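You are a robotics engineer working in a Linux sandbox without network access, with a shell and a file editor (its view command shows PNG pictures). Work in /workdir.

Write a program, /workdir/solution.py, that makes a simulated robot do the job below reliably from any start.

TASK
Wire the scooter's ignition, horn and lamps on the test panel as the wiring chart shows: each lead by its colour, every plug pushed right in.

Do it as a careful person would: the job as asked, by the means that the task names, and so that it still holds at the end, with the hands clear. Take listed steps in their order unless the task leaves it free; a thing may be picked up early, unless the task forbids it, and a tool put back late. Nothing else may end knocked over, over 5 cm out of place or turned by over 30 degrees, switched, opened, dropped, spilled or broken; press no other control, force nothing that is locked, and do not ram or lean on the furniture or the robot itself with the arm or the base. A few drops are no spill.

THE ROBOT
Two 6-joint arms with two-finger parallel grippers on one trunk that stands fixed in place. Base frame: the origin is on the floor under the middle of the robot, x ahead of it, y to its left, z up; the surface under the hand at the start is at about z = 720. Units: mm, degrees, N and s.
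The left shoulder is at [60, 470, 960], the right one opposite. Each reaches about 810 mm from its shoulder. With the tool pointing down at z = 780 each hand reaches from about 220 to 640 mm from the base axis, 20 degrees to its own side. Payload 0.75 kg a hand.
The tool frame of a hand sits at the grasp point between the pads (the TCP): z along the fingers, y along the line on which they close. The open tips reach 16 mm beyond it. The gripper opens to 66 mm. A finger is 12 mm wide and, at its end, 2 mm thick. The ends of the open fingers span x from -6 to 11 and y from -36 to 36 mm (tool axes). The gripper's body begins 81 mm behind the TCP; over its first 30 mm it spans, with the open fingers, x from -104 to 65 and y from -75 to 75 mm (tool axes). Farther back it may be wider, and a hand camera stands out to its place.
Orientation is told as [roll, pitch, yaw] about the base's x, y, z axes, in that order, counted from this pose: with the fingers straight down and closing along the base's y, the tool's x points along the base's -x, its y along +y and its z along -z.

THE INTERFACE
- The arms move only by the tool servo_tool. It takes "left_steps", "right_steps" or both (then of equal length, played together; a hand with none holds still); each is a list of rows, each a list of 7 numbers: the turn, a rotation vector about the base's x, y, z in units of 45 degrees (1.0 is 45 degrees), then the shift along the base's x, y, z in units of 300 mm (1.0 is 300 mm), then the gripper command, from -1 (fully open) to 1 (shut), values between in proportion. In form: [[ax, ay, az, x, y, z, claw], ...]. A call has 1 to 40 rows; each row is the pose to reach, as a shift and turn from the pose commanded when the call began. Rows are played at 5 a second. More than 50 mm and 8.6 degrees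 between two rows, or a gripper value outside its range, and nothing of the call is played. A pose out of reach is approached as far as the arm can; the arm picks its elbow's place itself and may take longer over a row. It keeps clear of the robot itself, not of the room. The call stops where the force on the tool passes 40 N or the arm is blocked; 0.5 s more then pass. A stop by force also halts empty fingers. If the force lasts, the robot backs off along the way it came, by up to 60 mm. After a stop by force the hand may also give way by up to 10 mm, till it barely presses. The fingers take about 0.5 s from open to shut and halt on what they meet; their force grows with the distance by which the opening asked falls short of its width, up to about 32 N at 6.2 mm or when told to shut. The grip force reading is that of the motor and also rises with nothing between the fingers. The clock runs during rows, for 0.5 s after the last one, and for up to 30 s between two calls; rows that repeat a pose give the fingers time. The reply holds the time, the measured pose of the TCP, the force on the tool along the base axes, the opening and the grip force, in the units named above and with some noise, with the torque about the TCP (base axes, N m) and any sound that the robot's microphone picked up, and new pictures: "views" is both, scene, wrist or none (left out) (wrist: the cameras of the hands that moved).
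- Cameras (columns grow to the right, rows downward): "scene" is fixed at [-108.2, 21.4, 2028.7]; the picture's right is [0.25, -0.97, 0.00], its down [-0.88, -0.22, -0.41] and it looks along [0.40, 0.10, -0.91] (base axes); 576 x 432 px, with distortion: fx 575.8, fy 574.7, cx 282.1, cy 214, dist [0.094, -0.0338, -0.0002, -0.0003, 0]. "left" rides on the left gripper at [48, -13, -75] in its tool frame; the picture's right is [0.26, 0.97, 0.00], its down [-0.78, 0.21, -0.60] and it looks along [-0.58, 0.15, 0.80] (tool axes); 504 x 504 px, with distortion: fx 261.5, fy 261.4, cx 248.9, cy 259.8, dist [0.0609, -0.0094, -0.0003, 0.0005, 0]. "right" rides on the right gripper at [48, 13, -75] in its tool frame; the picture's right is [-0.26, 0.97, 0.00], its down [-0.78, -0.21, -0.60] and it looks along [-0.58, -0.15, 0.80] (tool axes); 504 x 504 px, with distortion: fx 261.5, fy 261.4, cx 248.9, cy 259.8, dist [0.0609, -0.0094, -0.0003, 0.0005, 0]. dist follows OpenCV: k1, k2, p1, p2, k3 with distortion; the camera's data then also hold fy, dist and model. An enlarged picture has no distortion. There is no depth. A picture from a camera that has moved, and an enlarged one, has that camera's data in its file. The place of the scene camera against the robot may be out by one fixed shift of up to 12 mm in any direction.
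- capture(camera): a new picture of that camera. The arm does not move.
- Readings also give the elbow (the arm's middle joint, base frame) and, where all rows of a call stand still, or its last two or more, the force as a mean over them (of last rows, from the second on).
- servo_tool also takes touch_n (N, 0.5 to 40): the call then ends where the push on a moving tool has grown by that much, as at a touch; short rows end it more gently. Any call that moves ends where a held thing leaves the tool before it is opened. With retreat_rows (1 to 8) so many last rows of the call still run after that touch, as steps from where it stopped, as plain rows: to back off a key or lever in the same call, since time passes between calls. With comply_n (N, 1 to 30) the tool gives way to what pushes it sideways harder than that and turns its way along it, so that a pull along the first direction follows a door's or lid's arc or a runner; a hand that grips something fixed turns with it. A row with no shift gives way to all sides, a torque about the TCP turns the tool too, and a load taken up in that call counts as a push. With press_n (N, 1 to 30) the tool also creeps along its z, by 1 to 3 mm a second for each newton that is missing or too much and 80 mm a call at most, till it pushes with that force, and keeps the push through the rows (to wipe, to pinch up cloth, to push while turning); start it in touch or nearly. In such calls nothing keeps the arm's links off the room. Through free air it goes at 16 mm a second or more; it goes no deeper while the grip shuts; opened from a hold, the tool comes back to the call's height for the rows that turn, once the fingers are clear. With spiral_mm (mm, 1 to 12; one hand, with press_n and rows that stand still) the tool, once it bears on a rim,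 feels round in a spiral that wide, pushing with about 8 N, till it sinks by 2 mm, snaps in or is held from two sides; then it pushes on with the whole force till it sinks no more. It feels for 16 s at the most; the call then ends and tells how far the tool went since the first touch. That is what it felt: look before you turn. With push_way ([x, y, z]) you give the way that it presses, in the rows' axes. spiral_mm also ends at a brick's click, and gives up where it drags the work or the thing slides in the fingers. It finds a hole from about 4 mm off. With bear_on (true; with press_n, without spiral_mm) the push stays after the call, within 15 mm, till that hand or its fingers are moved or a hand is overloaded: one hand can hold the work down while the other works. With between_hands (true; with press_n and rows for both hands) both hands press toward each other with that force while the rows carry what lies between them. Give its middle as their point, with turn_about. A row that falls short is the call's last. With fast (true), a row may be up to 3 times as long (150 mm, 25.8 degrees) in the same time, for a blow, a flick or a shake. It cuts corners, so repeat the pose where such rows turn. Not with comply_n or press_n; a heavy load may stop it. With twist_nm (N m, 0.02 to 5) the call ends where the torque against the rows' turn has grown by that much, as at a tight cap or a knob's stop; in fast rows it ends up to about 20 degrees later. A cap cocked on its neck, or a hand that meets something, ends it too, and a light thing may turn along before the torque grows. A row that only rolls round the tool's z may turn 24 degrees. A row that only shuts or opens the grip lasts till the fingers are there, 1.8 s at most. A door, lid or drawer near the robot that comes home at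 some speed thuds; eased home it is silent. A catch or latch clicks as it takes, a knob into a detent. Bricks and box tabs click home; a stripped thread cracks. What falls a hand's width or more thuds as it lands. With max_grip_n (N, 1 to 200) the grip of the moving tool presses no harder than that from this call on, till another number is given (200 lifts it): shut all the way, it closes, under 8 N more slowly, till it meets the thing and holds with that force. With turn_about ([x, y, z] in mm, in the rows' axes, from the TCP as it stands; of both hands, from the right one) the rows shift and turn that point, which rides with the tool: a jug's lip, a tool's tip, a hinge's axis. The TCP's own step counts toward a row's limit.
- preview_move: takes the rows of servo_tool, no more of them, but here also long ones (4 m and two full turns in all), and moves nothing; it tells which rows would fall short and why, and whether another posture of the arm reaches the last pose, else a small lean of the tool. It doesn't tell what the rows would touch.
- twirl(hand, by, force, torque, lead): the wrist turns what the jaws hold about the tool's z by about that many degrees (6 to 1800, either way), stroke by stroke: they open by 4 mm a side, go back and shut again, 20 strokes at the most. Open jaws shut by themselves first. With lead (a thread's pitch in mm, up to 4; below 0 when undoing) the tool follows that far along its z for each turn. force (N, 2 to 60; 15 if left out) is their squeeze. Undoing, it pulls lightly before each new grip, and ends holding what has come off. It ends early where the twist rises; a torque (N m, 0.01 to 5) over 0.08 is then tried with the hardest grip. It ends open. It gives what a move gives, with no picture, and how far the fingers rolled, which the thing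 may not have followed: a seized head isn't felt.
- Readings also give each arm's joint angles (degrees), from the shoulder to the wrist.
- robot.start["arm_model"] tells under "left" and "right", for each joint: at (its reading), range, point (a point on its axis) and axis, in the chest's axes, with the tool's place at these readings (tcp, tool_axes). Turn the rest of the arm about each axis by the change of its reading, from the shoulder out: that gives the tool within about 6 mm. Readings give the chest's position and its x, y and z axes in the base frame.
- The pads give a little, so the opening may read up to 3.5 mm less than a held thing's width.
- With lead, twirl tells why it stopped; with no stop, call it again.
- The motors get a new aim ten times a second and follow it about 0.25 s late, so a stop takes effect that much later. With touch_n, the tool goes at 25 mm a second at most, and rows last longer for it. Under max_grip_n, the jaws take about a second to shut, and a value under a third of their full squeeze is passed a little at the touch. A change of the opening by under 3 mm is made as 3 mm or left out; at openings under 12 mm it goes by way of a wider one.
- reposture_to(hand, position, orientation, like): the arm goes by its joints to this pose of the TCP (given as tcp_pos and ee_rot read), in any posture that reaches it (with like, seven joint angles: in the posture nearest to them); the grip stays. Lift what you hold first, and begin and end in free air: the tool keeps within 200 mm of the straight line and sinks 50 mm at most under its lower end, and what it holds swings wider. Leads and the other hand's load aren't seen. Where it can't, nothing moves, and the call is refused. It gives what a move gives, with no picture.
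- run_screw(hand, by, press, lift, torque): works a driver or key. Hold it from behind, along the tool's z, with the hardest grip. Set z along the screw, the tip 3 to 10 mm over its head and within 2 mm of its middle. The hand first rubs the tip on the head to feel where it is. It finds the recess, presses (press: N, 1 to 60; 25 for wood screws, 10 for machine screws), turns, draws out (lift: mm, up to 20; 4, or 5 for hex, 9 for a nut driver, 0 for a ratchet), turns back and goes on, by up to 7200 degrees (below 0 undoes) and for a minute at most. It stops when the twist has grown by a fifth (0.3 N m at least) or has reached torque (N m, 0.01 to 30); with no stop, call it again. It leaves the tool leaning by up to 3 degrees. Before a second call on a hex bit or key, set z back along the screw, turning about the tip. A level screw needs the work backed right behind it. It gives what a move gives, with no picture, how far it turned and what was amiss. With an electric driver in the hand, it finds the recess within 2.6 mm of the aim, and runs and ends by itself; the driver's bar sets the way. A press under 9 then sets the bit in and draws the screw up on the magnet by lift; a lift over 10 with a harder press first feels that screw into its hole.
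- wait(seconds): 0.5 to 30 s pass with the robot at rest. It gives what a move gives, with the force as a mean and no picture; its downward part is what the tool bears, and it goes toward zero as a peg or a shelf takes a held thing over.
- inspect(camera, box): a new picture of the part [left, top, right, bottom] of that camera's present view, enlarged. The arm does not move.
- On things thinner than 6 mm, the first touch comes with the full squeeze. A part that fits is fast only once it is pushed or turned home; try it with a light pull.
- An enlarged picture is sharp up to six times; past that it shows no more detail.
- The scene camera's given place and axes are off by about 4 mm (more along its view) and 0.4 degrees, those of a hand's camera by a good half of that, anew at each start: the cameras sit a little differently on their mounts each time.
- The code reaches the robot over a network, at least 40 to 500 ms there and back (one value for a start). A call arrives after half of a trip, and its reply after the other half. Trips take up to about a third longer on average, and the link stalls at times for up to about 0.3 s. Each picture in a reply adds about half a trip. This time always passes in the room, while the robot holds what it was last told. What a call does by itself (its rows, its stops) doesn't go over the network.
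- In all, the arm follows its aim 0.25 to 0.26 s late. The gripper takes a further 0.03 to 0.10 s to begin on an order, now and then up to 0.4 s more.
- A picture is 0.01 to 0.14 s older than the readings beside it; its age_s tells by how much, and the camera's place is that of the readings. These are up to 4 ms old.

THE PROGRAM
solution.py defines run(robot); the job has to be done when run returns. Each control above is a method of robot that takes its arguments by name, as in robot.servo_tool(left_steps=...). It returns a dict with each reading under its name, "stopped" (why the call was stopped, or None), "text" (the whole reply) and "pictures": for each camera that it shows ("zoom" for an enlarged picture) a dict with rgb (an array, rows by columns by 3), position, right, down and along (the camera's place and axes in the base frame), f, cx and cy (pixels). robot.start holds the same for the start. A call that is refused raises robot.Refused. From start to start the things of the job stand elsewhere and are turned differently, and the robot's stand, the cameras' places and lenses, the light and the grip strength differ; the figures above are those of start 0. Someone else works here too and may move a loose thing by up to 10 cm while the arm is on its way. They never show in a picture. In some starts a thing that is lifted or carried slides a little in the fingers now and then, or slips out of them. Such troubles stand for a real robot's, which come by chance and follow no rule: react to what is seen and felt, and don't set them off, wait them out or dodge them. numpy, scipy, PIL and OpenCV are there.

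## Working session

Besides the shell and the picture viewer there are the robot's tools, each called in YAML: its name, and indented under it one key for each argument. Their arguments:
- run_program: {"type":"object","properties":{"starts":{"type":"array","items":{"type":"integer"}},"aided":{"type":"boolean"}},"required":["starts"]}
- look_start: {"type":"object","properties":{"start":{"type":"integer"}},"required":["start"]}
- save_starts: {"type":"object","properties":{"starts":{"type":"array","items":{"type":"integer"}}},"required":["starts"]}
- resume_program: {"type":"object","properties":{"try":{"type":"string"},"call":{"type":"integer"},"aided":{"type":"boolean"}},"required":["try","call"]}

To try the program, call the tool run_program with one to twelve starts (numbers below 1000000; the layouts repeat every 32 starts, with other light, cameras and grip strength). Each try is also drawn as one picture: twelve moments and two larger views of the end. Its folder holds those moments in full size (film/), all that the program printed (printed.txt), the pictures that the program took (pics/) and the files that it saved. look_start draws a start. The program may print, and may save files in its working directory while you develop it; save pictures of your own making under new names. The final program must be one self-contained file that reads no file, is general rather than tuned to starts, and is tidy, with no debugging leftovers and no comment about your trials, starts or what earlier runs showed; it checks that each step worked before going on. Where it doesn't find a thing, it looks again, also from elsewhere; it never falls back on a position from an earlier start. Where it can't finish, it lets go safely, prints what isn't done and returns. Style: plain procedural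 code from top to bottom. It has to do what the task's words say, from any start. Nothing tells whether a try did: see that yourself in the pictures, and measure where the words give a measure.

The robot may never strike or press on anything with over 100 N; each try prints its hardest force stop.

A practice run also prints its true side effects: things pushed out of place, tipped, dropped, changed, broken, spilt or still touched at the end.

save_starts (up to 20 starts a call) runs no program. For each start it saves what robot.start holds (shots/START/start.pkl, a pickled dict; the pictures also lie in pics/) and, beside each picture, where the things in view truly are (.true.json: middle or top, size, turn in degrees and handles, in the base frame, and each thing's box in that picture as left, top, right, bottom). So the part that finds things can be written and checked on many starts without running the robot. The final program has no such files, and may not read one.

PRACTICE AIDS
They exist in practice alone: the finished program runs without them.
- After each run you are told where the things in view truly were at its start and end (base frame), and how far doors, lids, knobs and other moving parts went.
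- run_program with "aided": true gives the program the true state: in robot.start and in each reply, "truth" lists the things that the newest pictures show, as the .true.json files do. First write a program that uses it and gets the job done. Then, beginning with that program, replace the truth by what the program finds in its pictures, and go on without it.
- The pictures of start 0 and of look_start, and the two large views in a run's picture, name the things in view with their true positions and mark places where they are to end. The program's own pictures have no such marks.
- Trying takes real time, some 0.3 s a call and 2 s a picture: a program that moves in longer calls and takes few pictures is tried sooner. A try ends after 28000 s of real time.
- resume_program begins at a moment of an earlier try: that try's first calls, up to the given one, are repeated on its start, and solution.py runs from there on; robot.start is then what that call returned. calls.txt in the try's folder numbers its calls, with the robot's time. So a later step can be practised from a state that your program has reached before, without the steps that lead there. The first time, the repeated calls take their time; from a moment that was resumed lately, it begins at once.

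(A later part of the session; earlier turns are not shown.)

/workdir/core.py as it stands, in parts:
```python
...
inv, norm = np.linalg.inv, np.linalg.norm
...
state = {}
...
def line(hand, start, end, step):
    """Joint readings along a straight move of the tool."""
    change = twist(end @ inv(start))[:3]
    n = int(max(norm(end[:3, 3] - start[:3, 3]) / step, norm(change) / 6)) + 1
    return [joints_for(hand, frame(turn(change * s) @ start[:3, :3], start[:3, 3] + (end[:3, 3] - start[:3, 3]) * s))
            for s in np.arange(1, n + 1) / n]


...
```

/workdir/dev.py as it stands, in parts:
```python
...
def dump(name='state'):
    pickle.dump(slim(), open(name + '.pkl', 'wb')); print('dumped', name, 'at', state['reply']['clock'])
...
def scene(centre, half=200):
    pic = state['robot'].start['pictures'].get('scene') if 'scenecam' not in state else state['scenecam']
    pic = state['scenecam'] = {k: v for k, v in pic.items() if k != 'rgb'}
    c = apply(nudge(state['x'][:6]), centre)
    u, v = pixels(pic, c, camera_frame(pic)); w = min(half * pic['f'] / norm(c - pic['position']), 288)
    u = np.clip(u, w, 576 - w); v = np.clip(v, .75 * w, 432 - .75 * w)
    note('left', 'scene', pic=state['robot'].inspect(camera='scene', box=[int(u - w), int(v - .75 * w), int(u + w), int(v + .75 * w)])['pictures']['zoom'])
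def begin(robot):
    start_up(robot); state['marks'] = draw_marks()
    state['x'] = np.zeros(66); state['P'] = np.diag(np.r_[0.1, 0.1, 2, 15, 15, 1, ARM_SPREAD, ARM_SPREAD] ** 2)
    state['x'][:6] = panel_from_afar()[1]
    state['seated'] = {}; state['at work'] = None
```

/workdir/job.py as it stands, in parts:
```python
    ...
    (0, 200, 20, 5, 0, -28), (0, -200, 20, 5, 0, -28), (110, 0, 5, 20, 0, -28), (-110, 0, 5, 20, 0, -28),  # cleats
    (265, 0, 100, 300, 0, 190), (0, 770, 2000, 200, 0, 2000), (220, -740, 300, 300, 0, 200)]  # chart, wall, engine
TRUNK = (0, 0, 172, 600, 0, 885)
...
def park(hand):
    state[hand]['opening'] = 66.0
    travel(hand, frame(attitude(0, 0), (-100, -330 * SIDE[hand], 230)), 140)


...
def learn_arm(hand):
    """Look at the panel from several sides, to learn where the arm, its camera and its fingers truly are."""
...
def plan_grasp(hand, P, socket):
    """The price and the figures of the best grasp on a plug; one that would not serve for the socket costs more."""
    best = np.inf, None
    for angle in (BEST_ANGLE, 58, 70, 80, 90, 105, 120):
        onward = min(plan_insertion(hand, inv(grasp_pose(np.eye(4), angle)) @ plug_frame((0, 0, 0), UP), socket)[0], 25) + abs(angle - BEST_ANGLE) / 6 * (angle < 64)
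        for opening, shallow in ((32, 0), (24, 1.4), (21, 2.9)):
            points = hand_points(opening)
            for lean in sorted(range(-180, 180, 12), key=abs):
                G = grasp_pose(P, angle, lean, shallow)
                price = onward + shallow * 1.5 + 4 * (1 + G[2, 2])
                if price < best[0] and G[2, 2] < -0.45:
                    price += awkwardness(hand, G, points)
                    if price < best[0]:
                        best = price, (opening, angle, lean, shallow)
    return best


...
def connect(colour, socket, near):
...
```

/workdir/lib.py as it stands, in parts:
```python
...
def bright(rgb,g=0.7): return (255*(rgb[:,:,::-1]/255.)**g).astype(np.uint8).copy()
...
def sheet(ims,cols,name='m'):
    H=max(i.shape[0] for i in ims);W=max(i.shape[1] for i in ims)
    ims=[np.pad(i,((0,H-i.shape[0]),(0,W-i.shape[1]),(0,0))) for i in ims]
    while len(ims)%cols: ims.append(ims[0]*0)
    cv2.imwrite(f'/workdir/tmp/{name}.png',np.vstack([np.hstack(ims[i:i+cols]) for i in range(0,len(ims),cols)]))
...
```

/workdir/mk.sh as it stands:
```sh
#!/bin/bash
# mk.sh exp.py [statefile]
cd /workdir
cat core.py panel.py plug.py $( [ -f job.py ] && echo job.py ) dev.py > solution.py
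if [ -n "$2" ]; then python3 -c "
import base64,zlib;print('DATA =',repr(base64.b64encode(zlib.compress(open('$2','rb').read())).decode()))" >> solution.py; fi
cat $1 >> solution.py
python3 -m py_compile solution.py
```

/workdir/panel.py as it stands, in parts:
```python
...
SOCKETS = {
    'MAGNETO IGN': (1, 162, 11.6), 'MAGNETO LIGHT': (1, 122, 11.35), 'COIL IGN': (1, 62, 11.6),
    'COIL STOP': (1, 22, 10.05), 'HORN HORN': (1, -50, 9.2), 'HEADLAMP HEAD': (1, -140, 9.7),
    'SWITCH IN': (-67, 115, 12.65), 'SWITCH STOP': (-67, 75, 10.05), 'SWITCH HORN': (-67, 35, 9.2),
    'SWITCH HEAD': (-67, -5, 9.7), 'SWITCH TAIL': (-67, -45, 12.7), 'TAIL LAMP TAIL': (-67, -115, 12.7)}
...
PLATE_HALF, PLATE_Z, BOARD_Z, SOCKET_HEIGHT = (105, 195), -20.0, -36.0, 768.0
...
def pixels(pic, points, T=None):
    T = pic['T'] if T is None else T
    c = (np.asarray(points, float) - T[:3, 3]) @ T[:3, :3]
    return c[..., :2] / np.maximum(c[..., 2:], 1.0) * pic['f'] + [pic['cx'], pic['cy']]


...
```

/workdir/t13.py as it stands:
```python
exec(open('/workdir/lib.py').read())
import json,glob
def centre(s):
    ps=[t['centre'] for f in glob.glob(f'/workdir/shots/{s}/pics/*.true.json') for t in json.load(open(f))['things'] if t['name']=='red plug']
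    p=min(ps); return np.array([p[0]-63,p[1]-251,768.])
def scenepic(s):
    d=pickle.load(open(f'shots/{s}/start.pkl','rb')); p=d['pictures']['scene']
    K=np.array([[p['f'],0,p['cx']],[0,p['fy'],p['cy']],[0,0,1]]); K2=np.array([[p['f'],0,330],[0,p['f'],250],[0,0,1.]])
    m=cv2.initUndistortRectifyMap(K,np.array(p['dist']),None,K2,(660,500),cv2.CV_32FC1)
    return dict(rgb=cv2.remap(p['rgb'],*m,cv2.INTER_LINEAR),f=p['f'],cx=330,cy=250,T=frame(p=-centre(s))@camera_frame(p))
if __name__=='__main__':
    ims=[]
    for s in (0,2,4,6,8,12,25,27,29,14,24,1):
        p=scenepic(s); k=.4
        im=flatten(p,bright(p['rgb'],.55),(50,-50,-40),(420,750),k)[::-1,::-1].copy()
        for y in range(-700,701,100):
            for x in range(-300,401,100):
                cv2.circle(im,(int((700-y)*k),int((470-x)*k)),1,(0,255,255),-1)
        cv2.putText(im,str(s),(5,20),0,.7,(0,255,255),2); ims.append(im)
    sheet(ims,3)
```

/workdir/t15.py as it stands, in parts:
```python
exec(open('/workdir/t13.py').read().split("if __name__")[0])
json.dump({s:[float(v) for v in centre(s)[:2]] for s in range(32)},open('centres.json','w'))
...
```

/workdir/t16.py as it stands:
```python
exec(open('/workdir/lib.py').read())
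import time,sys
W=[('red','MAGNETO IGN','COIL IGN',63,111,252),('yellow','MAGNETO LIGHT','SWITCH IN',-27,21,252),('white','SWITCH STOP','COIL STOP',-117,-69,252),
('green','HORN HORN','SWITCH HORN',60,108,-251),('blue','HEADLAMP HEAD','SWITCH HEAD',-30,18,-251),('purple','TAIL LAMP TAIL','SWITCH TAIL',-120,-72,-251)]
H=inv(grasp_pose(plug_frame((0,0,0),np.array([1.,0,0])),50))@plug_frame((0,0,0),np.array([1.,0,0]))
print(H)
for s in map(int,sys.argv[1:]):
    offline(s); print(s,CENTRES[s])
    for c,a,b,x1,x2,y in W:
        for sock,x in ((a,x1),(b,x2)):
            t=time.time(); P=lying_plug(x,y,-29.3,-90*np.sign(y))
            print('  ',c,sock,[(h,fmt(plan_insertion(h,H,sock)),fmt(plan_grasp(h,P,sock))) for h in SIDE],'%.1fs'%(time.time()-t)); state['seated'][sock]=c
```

```bash
cd /workdir && cat > t17.py <<'E'
exec(open('/workdir/t13.py').read().split("if __name__")[0])
ims=[]
for s in (0,7,4,1,13,5):
    p=scenepic(s); im=bright(p['rgb'])
    for y in (-200,-100,0,100,200):
        for x in (165,200,240):
            a,b=pixels(p,np.array([[x,y,-48],[x,y,185]]))
            if x==165: cv2.line(im,tuple(a.astype(int)),tuple(b.astype(int)),(255,0,255),1)
            cv2.circle(im,tuple(a.astype(int)),2,(0,255,255),-1)
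    cv2.putText(im,str(s),(3,14),0,0.5,(0,255,255),1); ims.append(im)
sheet(ims,3)
E
python3 t17.py
```

```text
(no output)
```

View /workdir/tmp/m.png

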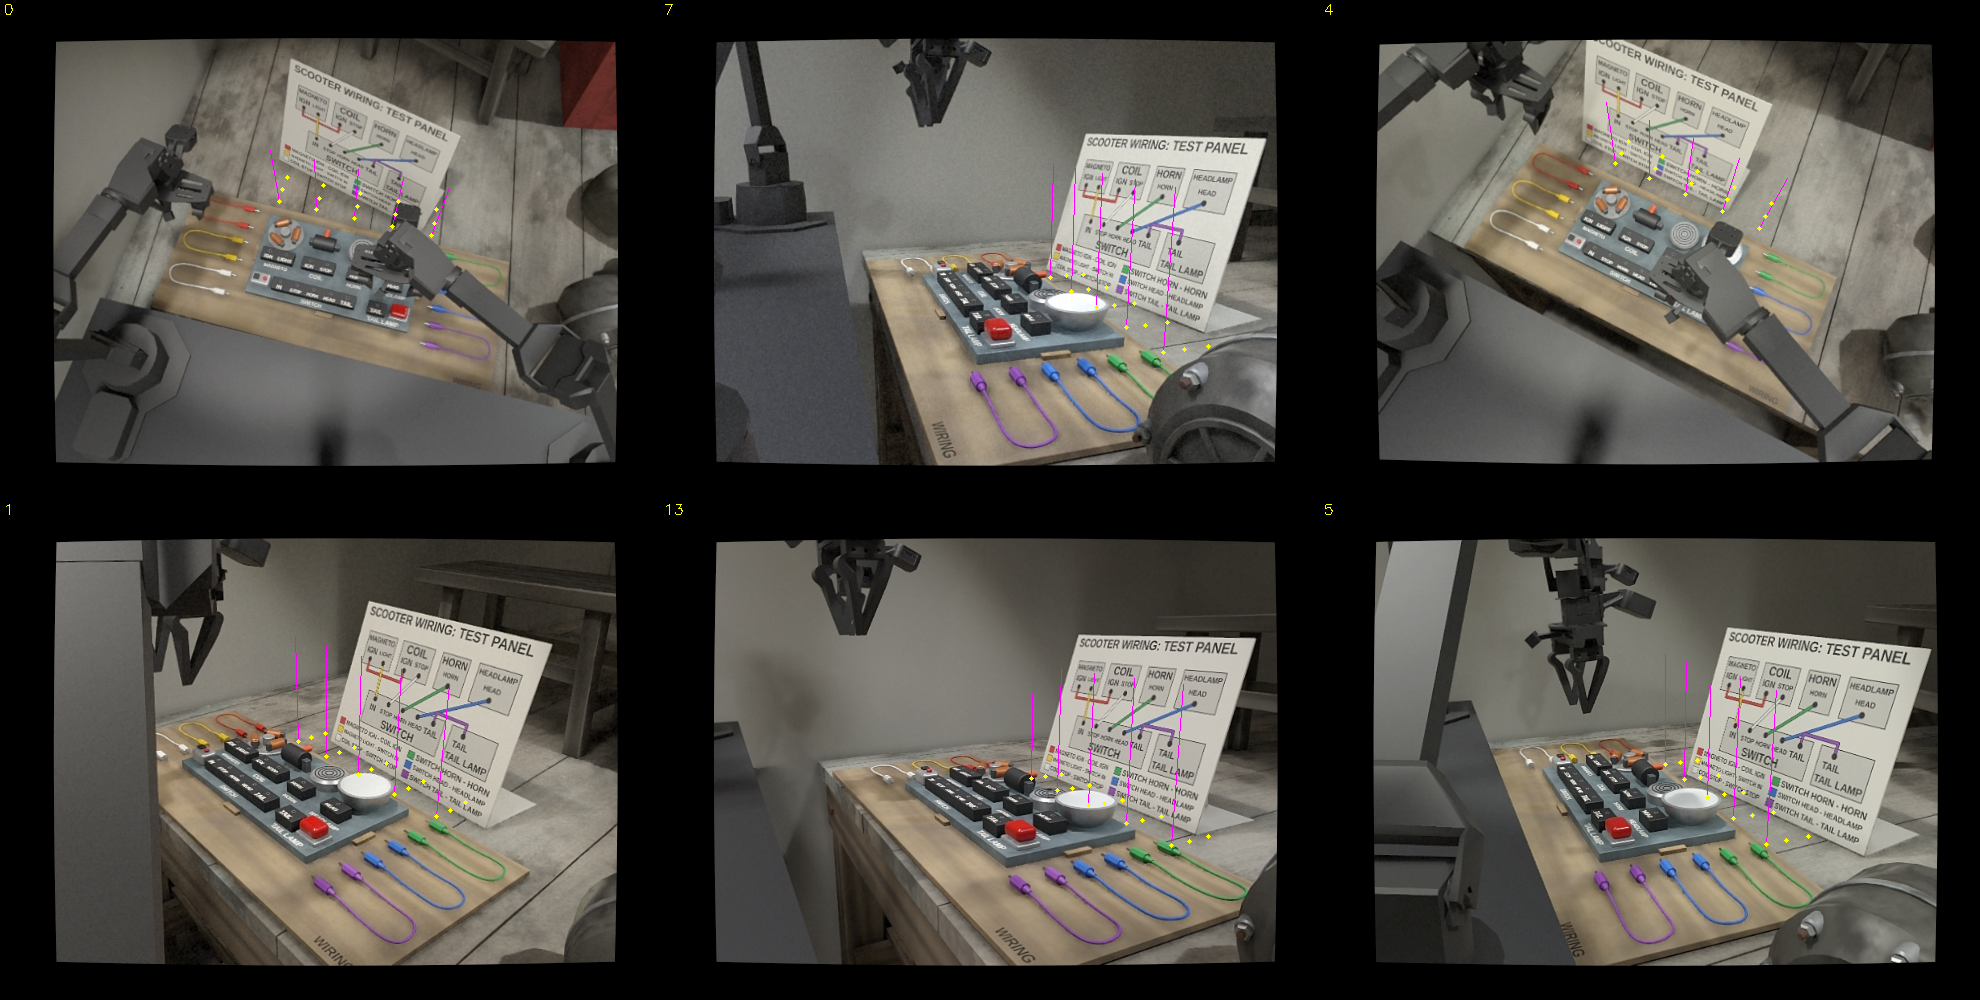

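```bash
cd /workdir && cat > t18.py <<'E'
exec(open('/workdir/t13.py').read().split("if __name__")[0])
sift=cv2.SIFT_create(nfeatures=4000,contrastThreshold=0.02)
ref=scenepic(5); q=np.float32([[1728-1320,628-500],[1931-1320,648-500],[1866-1320,855-500],[1686-1320,782-500]])
Wd,Ht=480,400
D=np.float32([[0,0],[Wd,0],[Wd,Ht],[0,Ht]])
R=cv2.warpPerspective(bright(ref['rgb']),cv2.getPerspectiveTransform(q,D),(Wd,Ht),flags=cv2.INTER_CUBIC)
Rg=cv2.cvtColor(R,cv2.COLOR_BGR2GRAY); k0,d0=sift.detectAndCompute(Rg,None)
ims=[]
for s in range(32):
    p=scenepic(s); im=bright(p['rgb'])
    # guess plane
    G=pixels(p,np.array([[270,260,215],[270,-260,215],[200,-260,-70],[200,260,-70]])).astype(np.float32)
    M=cv2.getPerspectiveTransform(G,np.float32([[0,0],[800,0],[800,480],[0,480]]))
    W=cv2.warpPerspective(im,M,(800,480),flags=cv2.INTER_CUBIC)
    k1,d1=sift.detectAndCompute(cv2.cvtColor(W,cv2.COLOR_BGR2GRAY),None)
    m=[a for a,b in cv2.BFMatcher().knnMatch(d0,d1,k=2) if a.distance<.85*b.distance]
    Hh,inl=cv2.findHomography(np.float32([k0[a.queryIdx].pt for a in m]),np.float32([k1[a.trainIdx].pt for a in m]),cv2.RANSAC,3)
    F=inv(M)@Hh; c=cv2.perspectiveTransform(D[None],F)[0]
    rays=np.c_[(c-[p['cx'],p['cy']])/p['f'],np.ones(4)]@p['T'][:3,:3].T; o=p['T'][:3,3]
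    foot=[o+r*(-48-o[2])/r[2] for r in rays[2:]]
    print(s,int(inl.sum()),o.round(0),foot[0][:2].round(0),foot[1][:2].round(0))
    W=cv2.warpPerspective(im,F,(Wd,Ht),flags=cv2.INTER_CUBIC|cv2.WARP_INVERSE_MAP); cv2.putText(W,str(s),(3,14),0,0.5,(0,0,255),1); ims.append(W)
sheet(ims[:16],4,'a'); sheet(ims[16:],4,'b')
E
python3 t18.py
```

```text
0 94 [-507. -106. 1261.] [ 172. -174.] [274. 229.]
1 386 [-475. -718.  448.] [ 204. -274.] [197. 130.]
2 172 [-250. -139.  970.] [ 182. -128.] [216. 286.]
3 271 [-254. -798.  328.] [ 229. -209.] [189. 177.]
4 154 [-360. -169.  944.] [ 173. -113.] [175. 300.]
5 957 [-274. -861.  338.] [ 280. -281.] [163.  87.]
6 102 [-250. -194.  957.] [ 178. -304.] [246. 109.]
7 169 [-281. -820.  271.] [ 276. -150.] [157. 212.]
8 122 [-530.    9. 1272.] [ 179. -128.] [216. 290.]
9 254 [-426. -690.  465.] [ 202. -305.] [222. 100.]
10 134 [-112. -838.  439.] [ 225. -256.] [162. 139.]
11 221 [-406. -753.  449.] [ 282. -178.] [151. 209.]
12 127 [-438. -152. 1285.] [ 199. -196.] [169. 222.]
13 302 [-405. -760.  266.] [ 236. -180.] [180. 193.]
14 297 [-580. -602.  472.] [ 213. -319.] [155.  86.]
15 297 [-299. -780.  448.] [ 245. -209.] [164. 175.]
16 234 [-459. -658.  465.] [ 203. -222.] [240. 178.]
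17 265 [-359. -720.  444.] [ 257. -210.] [153. 176.]
18 148 [-260. -797.  349.] [ 209. -172.] [194. 215.]
19 183 [-233. -829.  271.] [ 192. -328.] [199.  47.]
20 174 [-350. -753.  412.] [ 180. -157.] [195. 240.]
21 204 [-415. -717.  422.] [ 184. -248.] [248. 145.]
22 113 [-349. -733.  456.] [ 208. -132.] [153. 261.]
23 85 [-150. -868.  383.] [ 298. -203.] [169. 173.]
24 144 [-709. -429.  439.] [ 207. -247.] [254. 155.]
25 94 [-472.  225. 1270.] [215. -97.] [238. 327.]
26 253 [-298. -789.  269.] [ 211. -226.] [223. 144.]
27 58 [-875. -826. 1221.] [ 355. -182.] [ 355. -183.]
28 141 [-348. -775.  378.] [277. -75.] [165. 308.]
29 106 [-290. -122.  973.] [169. -96.] [204. 314.]
30 282 [-474. -719.  385.] [ 255. -239.] [176. 159.]
31 153 [-328. -771.  318.] [ 214. -131.] [232. 252.]
```

View /workdir/tmp/b.png

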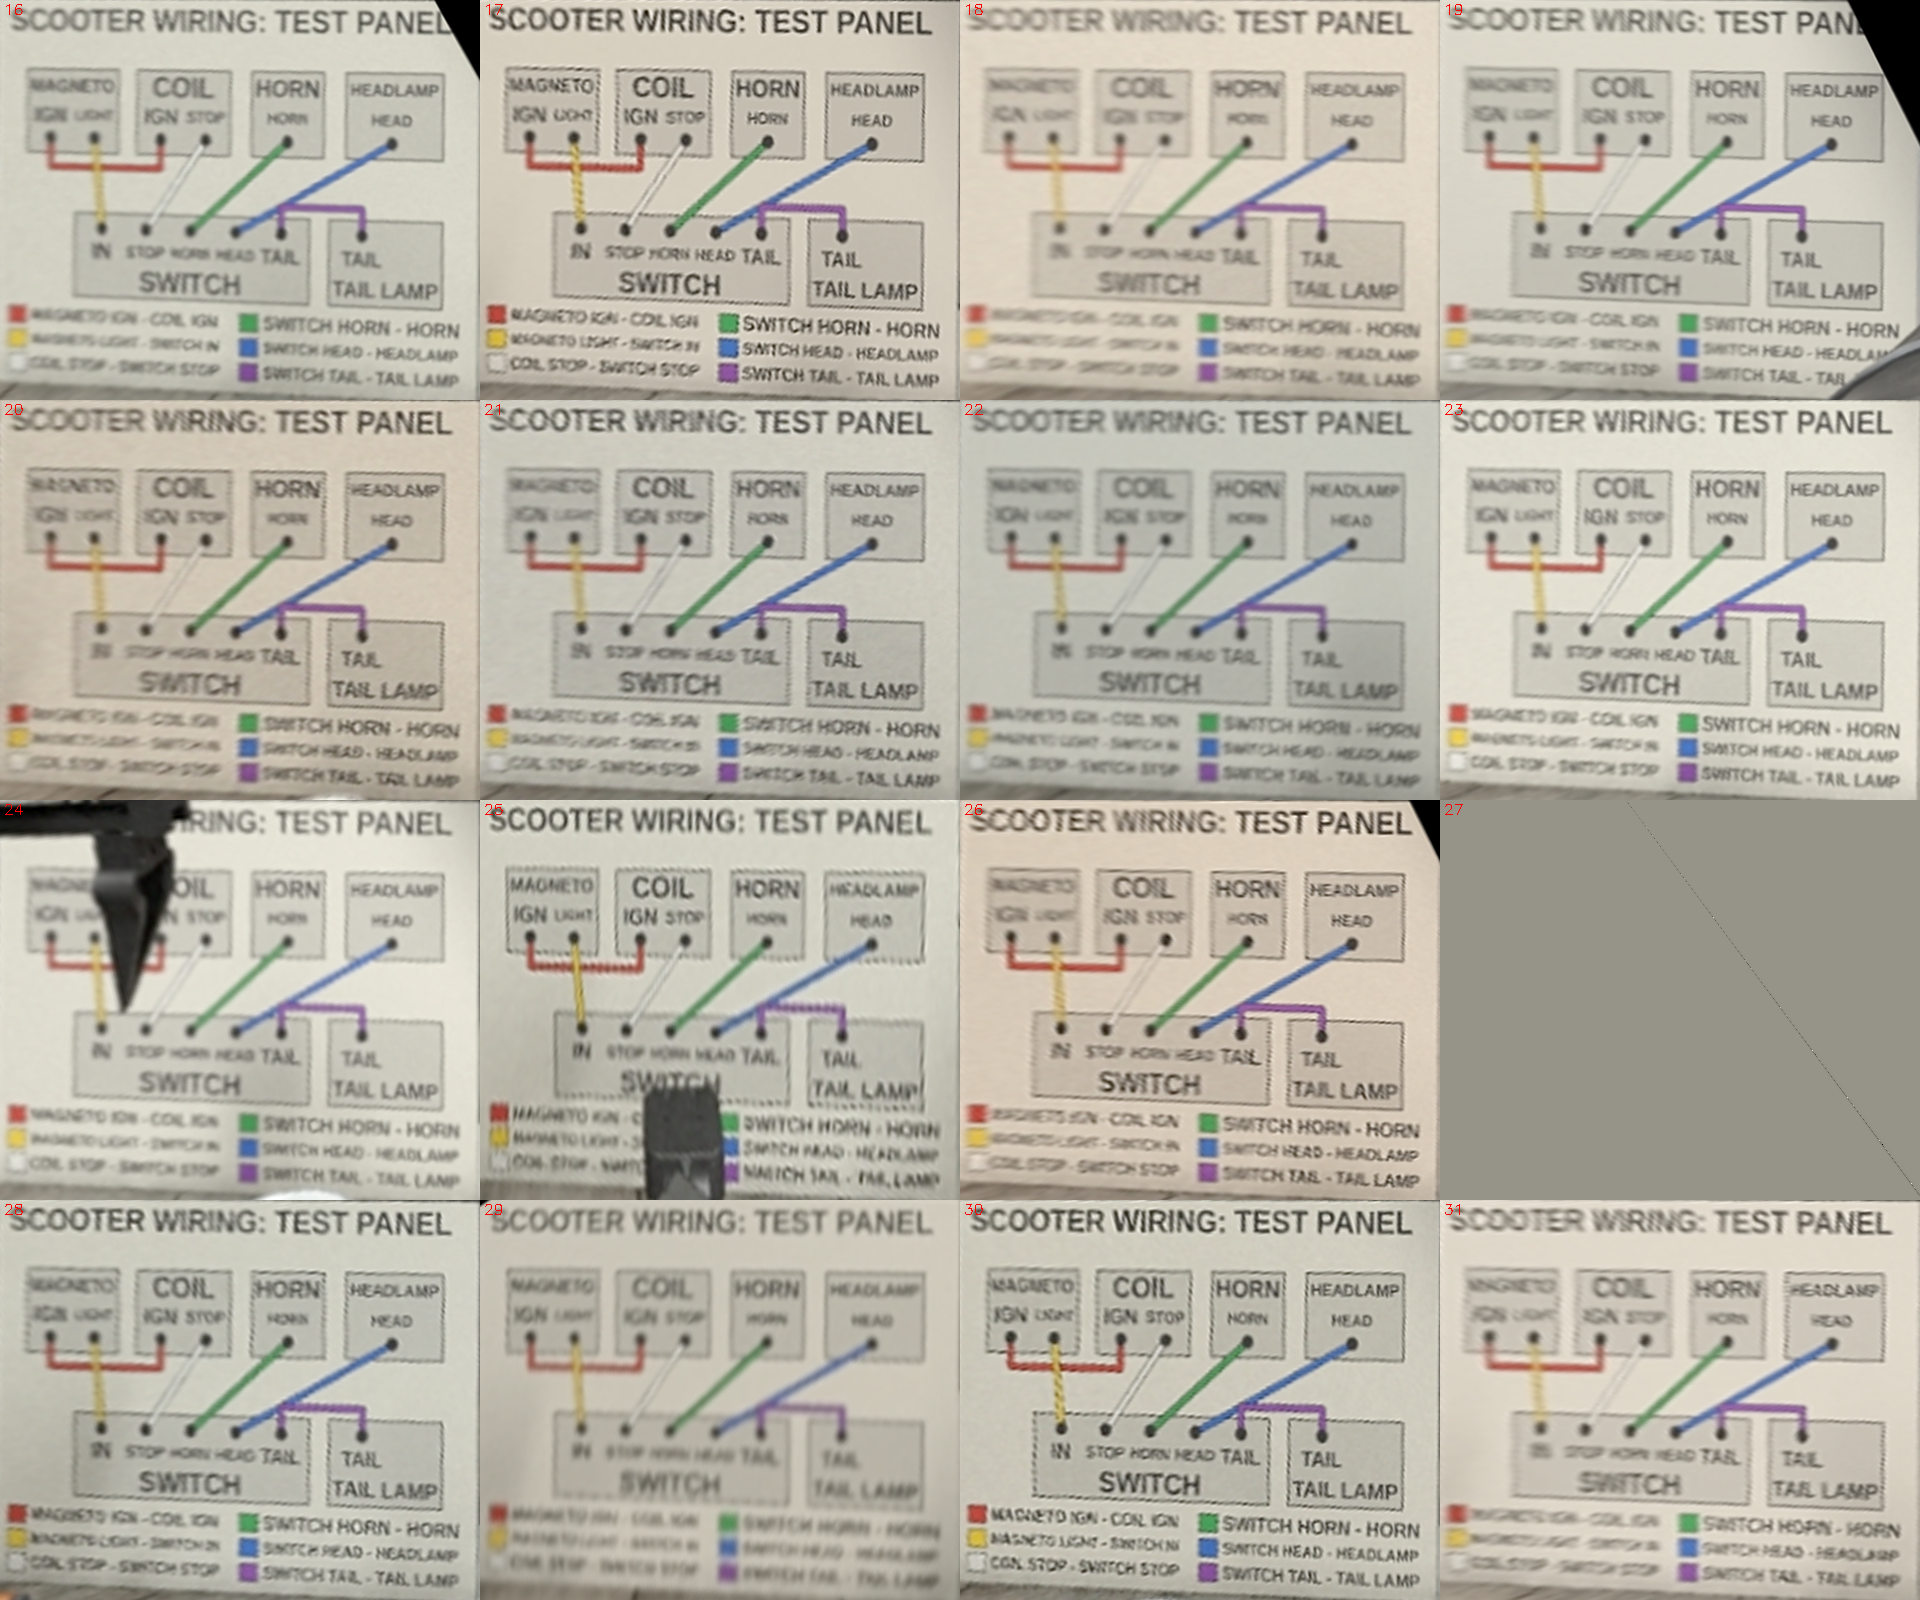

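```bash
cd /workdir && python3 - <<'E'
s=open('job.py').read()
s=s.replace("""    (265, 0, 100, 300, 0, 190), (0, 770, 2000, 200, 0, 2000), (220, -740, 300, 300, 0, 200)]  # chart, wall, engine""",
"""    (265, 0, 100, 330, 0, -10), (276, 0, 100, 330, 0, 40), (289, 0, 100, 330, 0, 100), (305, 0, 100, 330, 0, 220),  # chart
    (0, 770, 2000, 200, 0, 2000), (220, -740, 300, 300, 0, 200)]  # wall, engine""")
s=s.replace("for lean in sorted(range(-180, 180, 12), key=abs):","for lean in sorted([-7, 7, *range(-180, 180, 12)], key=abs):")
open('job.py','w').write(s)
E
python3 t16.py 7 1 30 13 21 10| grep -v "yellow\|white"
```

```text
[[ 0.64 -0.    0.77  2.3 ]
 [-0.    1.   -0.   -0.  ]
 [-0.77  0.    0.64 13.01]
 [ 0.    0.    0.    1.  ]]
7 [433.0, 134.0]
   red MAGNETO IGN [('left', '(0.08, 25)', '(2.96, (32, 50, 0, 0))'), ('right', '(inf, -130)', '(inf, None)')] 0.4s
   red COIL IGN [('left', '(0.00, 25)', '(6.32, (24, 50, 7, 1.40))'), ('right', '(inf, -130)', '(inf, None)')] 0.4s
   green HORN HORN [('left', '(0.12, 20)', '(inf, None)'), ('right', '(0.86, 25)', '(3.81, (32, 50, 0, 0))')] 0.5s
   green SWITCH HORN [('left', '(0.25, 40)', '(inf, None)'), ('right', '(2.88, 40)', '(9.96, (24, 50, -7, 1.40))')] 0.5s
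   blue HEADLAMP HEAD [('left', '(0.63, -10)', '(32.87, (21, 120, -12, 2.90))'), ('right', '(0.17, 15)', '(3.05, (32, 50, 0, 0))')] 0.5s
   blue SWITCH HEAD [('left', '(0.25, 40)', '(inf, None)'), ('right', '(1.91, 40)', '(4.79, (32, 50, 0, 0))')] 0.5s
   purple TAIL LAMP TAIL [('left', '(2.86, -35)', '(28.43, (32, 120, 0, 0))'), ('right', '(1.20, 90)', '(4.34, (32, 50, 0, 0))')] 0.6s
   purple SWITCH TAIL [('left', '(2.30, 35)', '(30.43, (32, 120, 0, 0))'), ('right', '(2.98, 35)', '(5.97, (32, 50, 0, 0))')] 0.6s
1 [541.0, 147.0]
   red MAGNETO IGN [('left', '(0.00, 25)', '(4.74, (32, 50, 0, 0))'), ('right', '(inf, -130)', '(inf, None)')] 0.4s
   red COIL IGN [('left', '(0.00, 25)', '(10.02, (21, 58, 12, 2.90))'), ('right', '(inf, -130)', '(inf, None)')] 0.4s
   green HORN HORN [('left', '(0.44, 5)', '(inf, None)'), ('right', '(inf, -130)', '(33.22, (21, 70, -12, 2.90))')] 0.4s
   green SWITCH HORN [('left', '(0.00, 25)', '(inf, None)'), ('right', '(inf, -130)', '(inf, None)')] 0.5s
   blue HEADLAMP HEAD [('left', '(1.55, -15)', '(inf, None)'), ('right', '(1.34, 15)', '(4.56, (32, 50, 0, 0))')] 0.4s
   blue SWITCH HEAD [('left', '(0.00, 25)', '(inf, None)'), ('right', '(6.19, 45)', '(10.94, (32, 50, 0, 0))')] 0.5s
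   purple TAIL LAMP TAIL [('left', '(0.53, -5)', '(32.80, (21, 120, -12, 2.90))'), ('right', '(0.55, 20)', '(3.43, (32, 50, 0, 0))')] 0.5s
   purple SWITCH TAIL [('left', '(0.14, 20)', '(inf, None)'), ('right', '(3.13, 25)', '(6.01, (32, 50, 0, 0))')] 0.5s
30 [546.0, 104.0]
   red MAGNETO IGN [('left', '(0.00, 25)', '(4.83, (32, 50, 0, 0))'), ('right', '(inf, -130)', '(inf, None)')] 0.4s
   red COIL IGN [('left', '(0.10, 20)', '(10.26, (21, 58, 12, 2.90))'), ('right', '(inf, -130)', '(inf, None)')] 0.4s
   green HORN HORN [('left', '(0.81, -5)', '(inf, None)'), ('right', '(3.10, 25)', '(10.52, (24, 50, -7, 1.40))')] 0.4s
   green SWITCH HORN [('left', '(0.00, 25)', '(inf, None)'), ('right', '(6.26, 45)', '(inf, None)')] 0.5s
   blue HEADLAMP HEAD [('left', '(3.02, -20)', '(inf, None)'), ('right', '(0.71, 10)', '(3.74, (32, 50, 0, 0))')] 0.4s
   blue SWITCH HEAD [('left', '(0.19, 20)', '(inf, None)'), ('right', '(2.62, 30)', '(6.78, (32, 50, 0, 0))')] 0.5s
   purple TAIL LAMP TAIL [('left', '(0.89, -15)', '(inf, None)'), ('right', '(0.27, 15)', '(3.14, (32, 50, 0, 0))')] 0.5s
   purple SWITCH TAIL [('left', '(0.79, 15)', '(inf, None)'), ('right', '(1.20, 20)', '(4.08, (32, 50, 0, 0))')] 0.5s
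13 [541.0, 97.0]
   red MAGNETO IGN [('left', '(0.00, 25)', '(4.53, (32, 50, 0, 0))'), ('right', '(inf, -130)', '(inf, None)')] 0.4s
   red COIL IGN [('left', '(0.11, 20)', '(9.96, (21, 58, 12, 2.90))'), ('right', '(inf, -130)', '(inf, None)')] 0.4s
   green HORN HORN [('left', '(0.86, -5)', '(inf, None)'), ('right', '(2.65, 25)', '(9.03, (32, 50, 0, 0))')] 0.4s
   green SWITCH HORN [('left', '(0.00, 25)', '(inf, None)'), ('right', '(4.87, 40)', '(inf, None)')] 0.5s
   blue HEADLAMP HEAD [('left', '(3.14, -20)', '(inf, None)'), ('right', '(0.58, 10)', '(3.53, (32, 50, 0, 0))')] 0.4s
   blue SWITCH HEAD [('left', '(0.22, 20)', '(inf, None)'), ('right', '(2.12, 25)', '(6.00, (32, 50, 0, 0))')] 0.5s
   purple TAIL LAMP TAIL [('left', '(0.94, -15)', '(inf, None)'), ('right', '(0.25, 15)', '(3.13, (32, 50, 0, 0))')] 0.5s
   purple SWITCH TAIL [('left', '(0.89, 15)', '(inf, None)'), ('right', '(0.89, 20)', '(3.77, (32, 50, 0, 0))')] 0.5s
21 [496.0, 127.0]
   red MAGNETO IGN [('left', '(0.00, 25)', '(3.16, (32, 50, 0, 0))'), ('right', '(inf, -130)', '(inf, None)')] 0.4s
   red COIL IGN [('left', '(0.00, 25)', '(7.30, (24, 50, 7, 1.40))'), ('right', '(inf, -130)', '(inf, None)')] 0.4s
   green HORN HORN [('left', '(0.36, 5)', '(inf, None)'), ('right', '(2.15, 25)', '(6.35, (32, 50, 0, 0))')] 0.5s
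   green SWITCH HORN [('left', '(0.00, 25)', '(inf, None)'), ('right', '(5.12, 45)', '(14.48, (21, 58, -12, 2.90))')] 0.5s
   blue HEADLAMP HEAD [('left', '(1.11, -15)', '(inf, None)'), ('right', '(0.39, 15)', '(3.27, (32, 50, 0, 0))')] 0.5s
   blue SWITCH HEAD [('left', '(0.00, 25)', '(inf, None)'), ('right', '(2.14, 30)', '(5.26, (32, 50, 0, 0))')] 0.5s
   purple TAIL LAMP TAIL [('left', '(0.52, -5)', '(31.39, (24, 120, 0, 1.40))'), ('right', '(0.17, 20)', '(3.10, (32, 50, 0, 0))')] 0.6s
   purple SWITCH TAIL [('left', '(0.11, 20)', '(inf, None)'), ('right', '(1.06, 25)', '(3.93, (32, 50, 0, 0))')] 0.6s
10 [446.0, 173.0]
   red MAGNETO IGN [('left', '(0.19, 35)', '(3.07, (32, 50, 0, 0))'), ('right', '(inf, -130)', '(inf, None)')] 0.4s
   red COIL IGN [('left', '(0.00, 25)', '(6.40, (24, 50, 7, 1.40))'), ('right', '(inf, -130)', '(inf, None)')] 0.4s
   green HORN HORN [('left', '(0.00, 25)', '(inf, None)'), ('right', '(2.79, 30)', '(6.18, (32, 50, 0, 0))')] 0.5s
   green SWITCH HORN [('left', '(0.08, 30)', '(inf, None)'), ('right', '(inf, -130)', '(31.15, (24, 70, -7, 1.40))')] 0.5s
   blue HEADLAMP HEAD [('left', '(0.44, 0)', '(29.76, (32, 120, 0, 0))'), ('right', '(0.28, 20)', '(3.17, (32, 50, 0, 0))')] 0.5s
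   blue SWITCH HEAD [('left', '(0.08, 30)', '(inf, None)'), ('right', '(3.19, 40)', '(6.10, (32, 50, 0, 0))')] 0.5s
   purple TAIL LAMP TAIL [('left', '(0.51, 25)', '(27.88, (32, 120, 0, 0))'), ('right', '(0.36, 25)', '(3.75, (32, 50, 0, 0))')] 0.6s
   purple SWITCH TAIL [('left', '(0.64, 25)', '(29.08, (32, 120, 0, 0))'), ('right', '(2.23, 30)', '(5.31, (32, 50, 0, 0))')] 0.6s
```

```bash
cd /workdir && cat > e11.py <<'E'
WIRING = [('red', 'MAGNETO IGN', 'COIL IGN'), ('yellow', 'MAGNETO LIGHT', 'SWITCH IN'), ('white', 'SWITCH STOP', 'COIL STOP')]
def run(robot):
    begin(robot); state['at work'] = 'right'
    learn_arm('left'); dump('learnt')
    for colour, a, b in WIRING:
        near = np.array([SOCKETS[a][0], 260, BOARD_Z])
        for socket in (a, b):
            near = connect(colour, socket, near)
            scene((-20, 150, 30), 200); dump(socket.replace(' ', '_'))
            if near is None: break
    park('left')
E
./mk.sh e11.py
```

```text
(no output)
```

run_program:
  starts: [7]

```text
start 7: the program ran to its end; ended at 296 s after 157 calls; force stops 0; side effects: none; picture: runs/016_start7/film.png
truly, at the start (base frame, mm): red lead middle [520.0, 468.0, 735.0]; red plug middle [496.0, 385.0, 739.0], turned 0.0 degrees; red plug middle [544.0, 385.0, 739.0], turned 0.0 degrees; yellow lead middle [430.0, 468.0, 735.0]; yellow plug middle [406.0, 385.0, 739.0], turned 0.0 degrees; yellow plug middle [454.0, 385.0, 739.0], turned 0.0 degrees; white lead middle [339.0, 468.0, 735.0]; white plug middle [316.0, 385.0, 739.0], turned 0.0 degrees; white plug middle [364.0, 385.0, 739.0], turned 0.0 degrees; green lead middle [519.0, -200.0, 735.0]; green plug middle [494.0, -116.0, 739.0], turned 0.0 degrees; green plug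 middle [542.0, -116.0, 739.0], turned 0.0 degrees; blue lead middle [429.0, -200.0, 735.0]; blue plug middle [404.0, -116.0, 739.0], turned 0.0 degrees; blue plug middle [452.0, -116.0, 739.0], turned 0.0 degrees; purple lead middle [338.0, -200.0, 735.0]
truly, at the end (base frame, mm): red lead middle [456.0, 395.0, 750.0]; red plug middle [459.0, 317.0, 755.0], turned -33.0 degrees; red plug middle [536.0, 370.0, 739.0], turned 67.0 degrees; yellow lead middle [389.0, 396.0, 746.0]; yellow plug middle [423.0, 309.0, 775.0], turned -152.0 degrees; yellow plug middle [464.0, 372.0, 739.0], turned -150.0 degrees; white lead middle [342.0, 471.0, 735.0]; white plug middle [327.0, 390.0, 739.0], turned 6.0 degrees; white plug middle [364.0, 385.0, 739.0], turned 0.0 degrees; green lead middle [519.0, -200.0, 735.0]; green plug middle [495.0, -116.0, 739.0], turned -1.0 degrees; green plug middle [543.0, -116.0, 739.0], turned -178.0 degrees; blue lead middle [429.0, -200.0, 735.0]; blue plug middle [405.0, -116.0, 739.0], turned -1.0 degrees; blue plug middle [453.0, -116.0, 739.0], turned -178.0 degrees; purple lead middle [338.0, -200.0, 735.0]
119.   1.  61.   3.] gap 65.9 
 238.3 l grasp  1.20 (32, 50, 0, 0) | tcp [-58. 259. 143.] q [-14.   1. 119.   1.  61.   3.] gap 65.9 
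 246.6 l plug p056 white 0.99 0.93 [-114.46  255.49  -28.21] [ 0.03 -1.   -0.02] | tcp [-115.  265.   23.] q [ 10.  18. 140. -55.  46. -30.] gap 32.0 
 248.9 l plug p057 white 0.91 0.98 [-114.59  255.61  -28.55] [ 0.03 -1.   -0.01] | tcp [-114.  266.  -10.] q [ 11.  26. 140. -62.  43. -19.] gap 32.0 
 253.4 l down  [ 0.27 -0.17  0.46 -0.94 -2.22 -0.66] | tcp [-113.  267.  -20.] q [ 12.  28. 139. -64.  43. -16.] gap 32.0 
 256.6 l plug p058 white 0.93 0.33 [-117.76  241.54    5.27] [ 0.01 -0.99 -0.12] | tcp [-118.  264.   15.] q [ 12.  20. 141. -58.  47. -25.] gap 12.6 
 256.6 l held  None | tcp [-118.  264.   15.] q [ 12.  20. 141. -58.  47. -25.] gap 12.6 
 266.9 l overlook p059 [-67. 260. -36.] 6 | tcp [-56. 259. 141.] q [-14.   1. 118.   1.  60.   4.] gap 65.5 
 266.9 l plug p060 white 0.99 0.87 [-110.12  256.36  -27.48] [ 0.07 -1.   -0.03] | tcp [-56. 259. 141.] q [-14.   2. 118.   1.  60.   4.] gap 65.5 
 266.9 l plug p061 white 0.82 0.56 [-68.59 254.59 -34.1 ] [ 0.04 -0.98 -0.19] | tcp [-55. 258. 141.] q [-14.   2. 118.   1.  60.   4.] gap 65.5 
 266.9 l plug p062 white 0.76 0.30 [ 40.42 153.89  24.67] [ 0.49 -0.55 -0.67] | tcp [-55. 258. 141.] q [-14.   2. 118.   1.  60.   4.] gap 65.5 
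 266.9 l plug p063 white 0.82 0.32 [-75.05 129.51 -35.37] [ 0.14 -0.58 -0.81] | tcp [-55. 258. 141.] q [-14.   2. 118.   1.  60.   4.] gap 65.5 
 266.9 l options  ((-2.53, left, 0), (inf, right, 0)) | tcp [-55. 258. 141.] q [-14.   2. 118.   1.  60.   4.] gap 65.5 
 266.9 l grasp  1.20 (32, 50, 0, 0) | tcp [-55. 258. 141.] q [-14.   2. 118.   1.  60.   4.] gap 65.5 
 276.0 l plug p064 white 0.99 0.92 [-111.11  256.12  -28.07] [ 0.07 -1.   -0.02] | tcp [-112.  267.   24.] q [ 11.  17. 141. -56.  45. -31.] gap 31.7 
 278.2 l plug p065 white 0.93 0.99 [-111.15  256.2   -28.51] [ 0.07 -1.   -0.01] | tcp [-112.  266.  -11.] q [ 11.  26. 140. -64.  42. -19.] gap 31.7 
 282.5 l down  [-0.2   0.49  0.21  1.59  0.17 -0.03] | tcp [-112.  265.  -19.] q [ 12.  28. 140. -66.  43. -17.] gap 31.7 
 285.7 l plug p066 white 0.86 0.37 [-116.23  248.69   11.  ] [-0.09  0.02 -1.  ] | tcp [-117.  263.   16.] q [ 12.  20. 142. -60.  46. -25.] gap 12.6 
 285.7 l held  None | tcp [-117.  263.   16.] q [ 12.  20. 142. -60.  46. -25.] gap 12.6 
 290.4 l scene p067 | tcp [-112.  275.    4.] q [ 14.  23. 140. -60.  45. -23.] gap 25.6 
dumped SWITCH_STOP at 290.4
```

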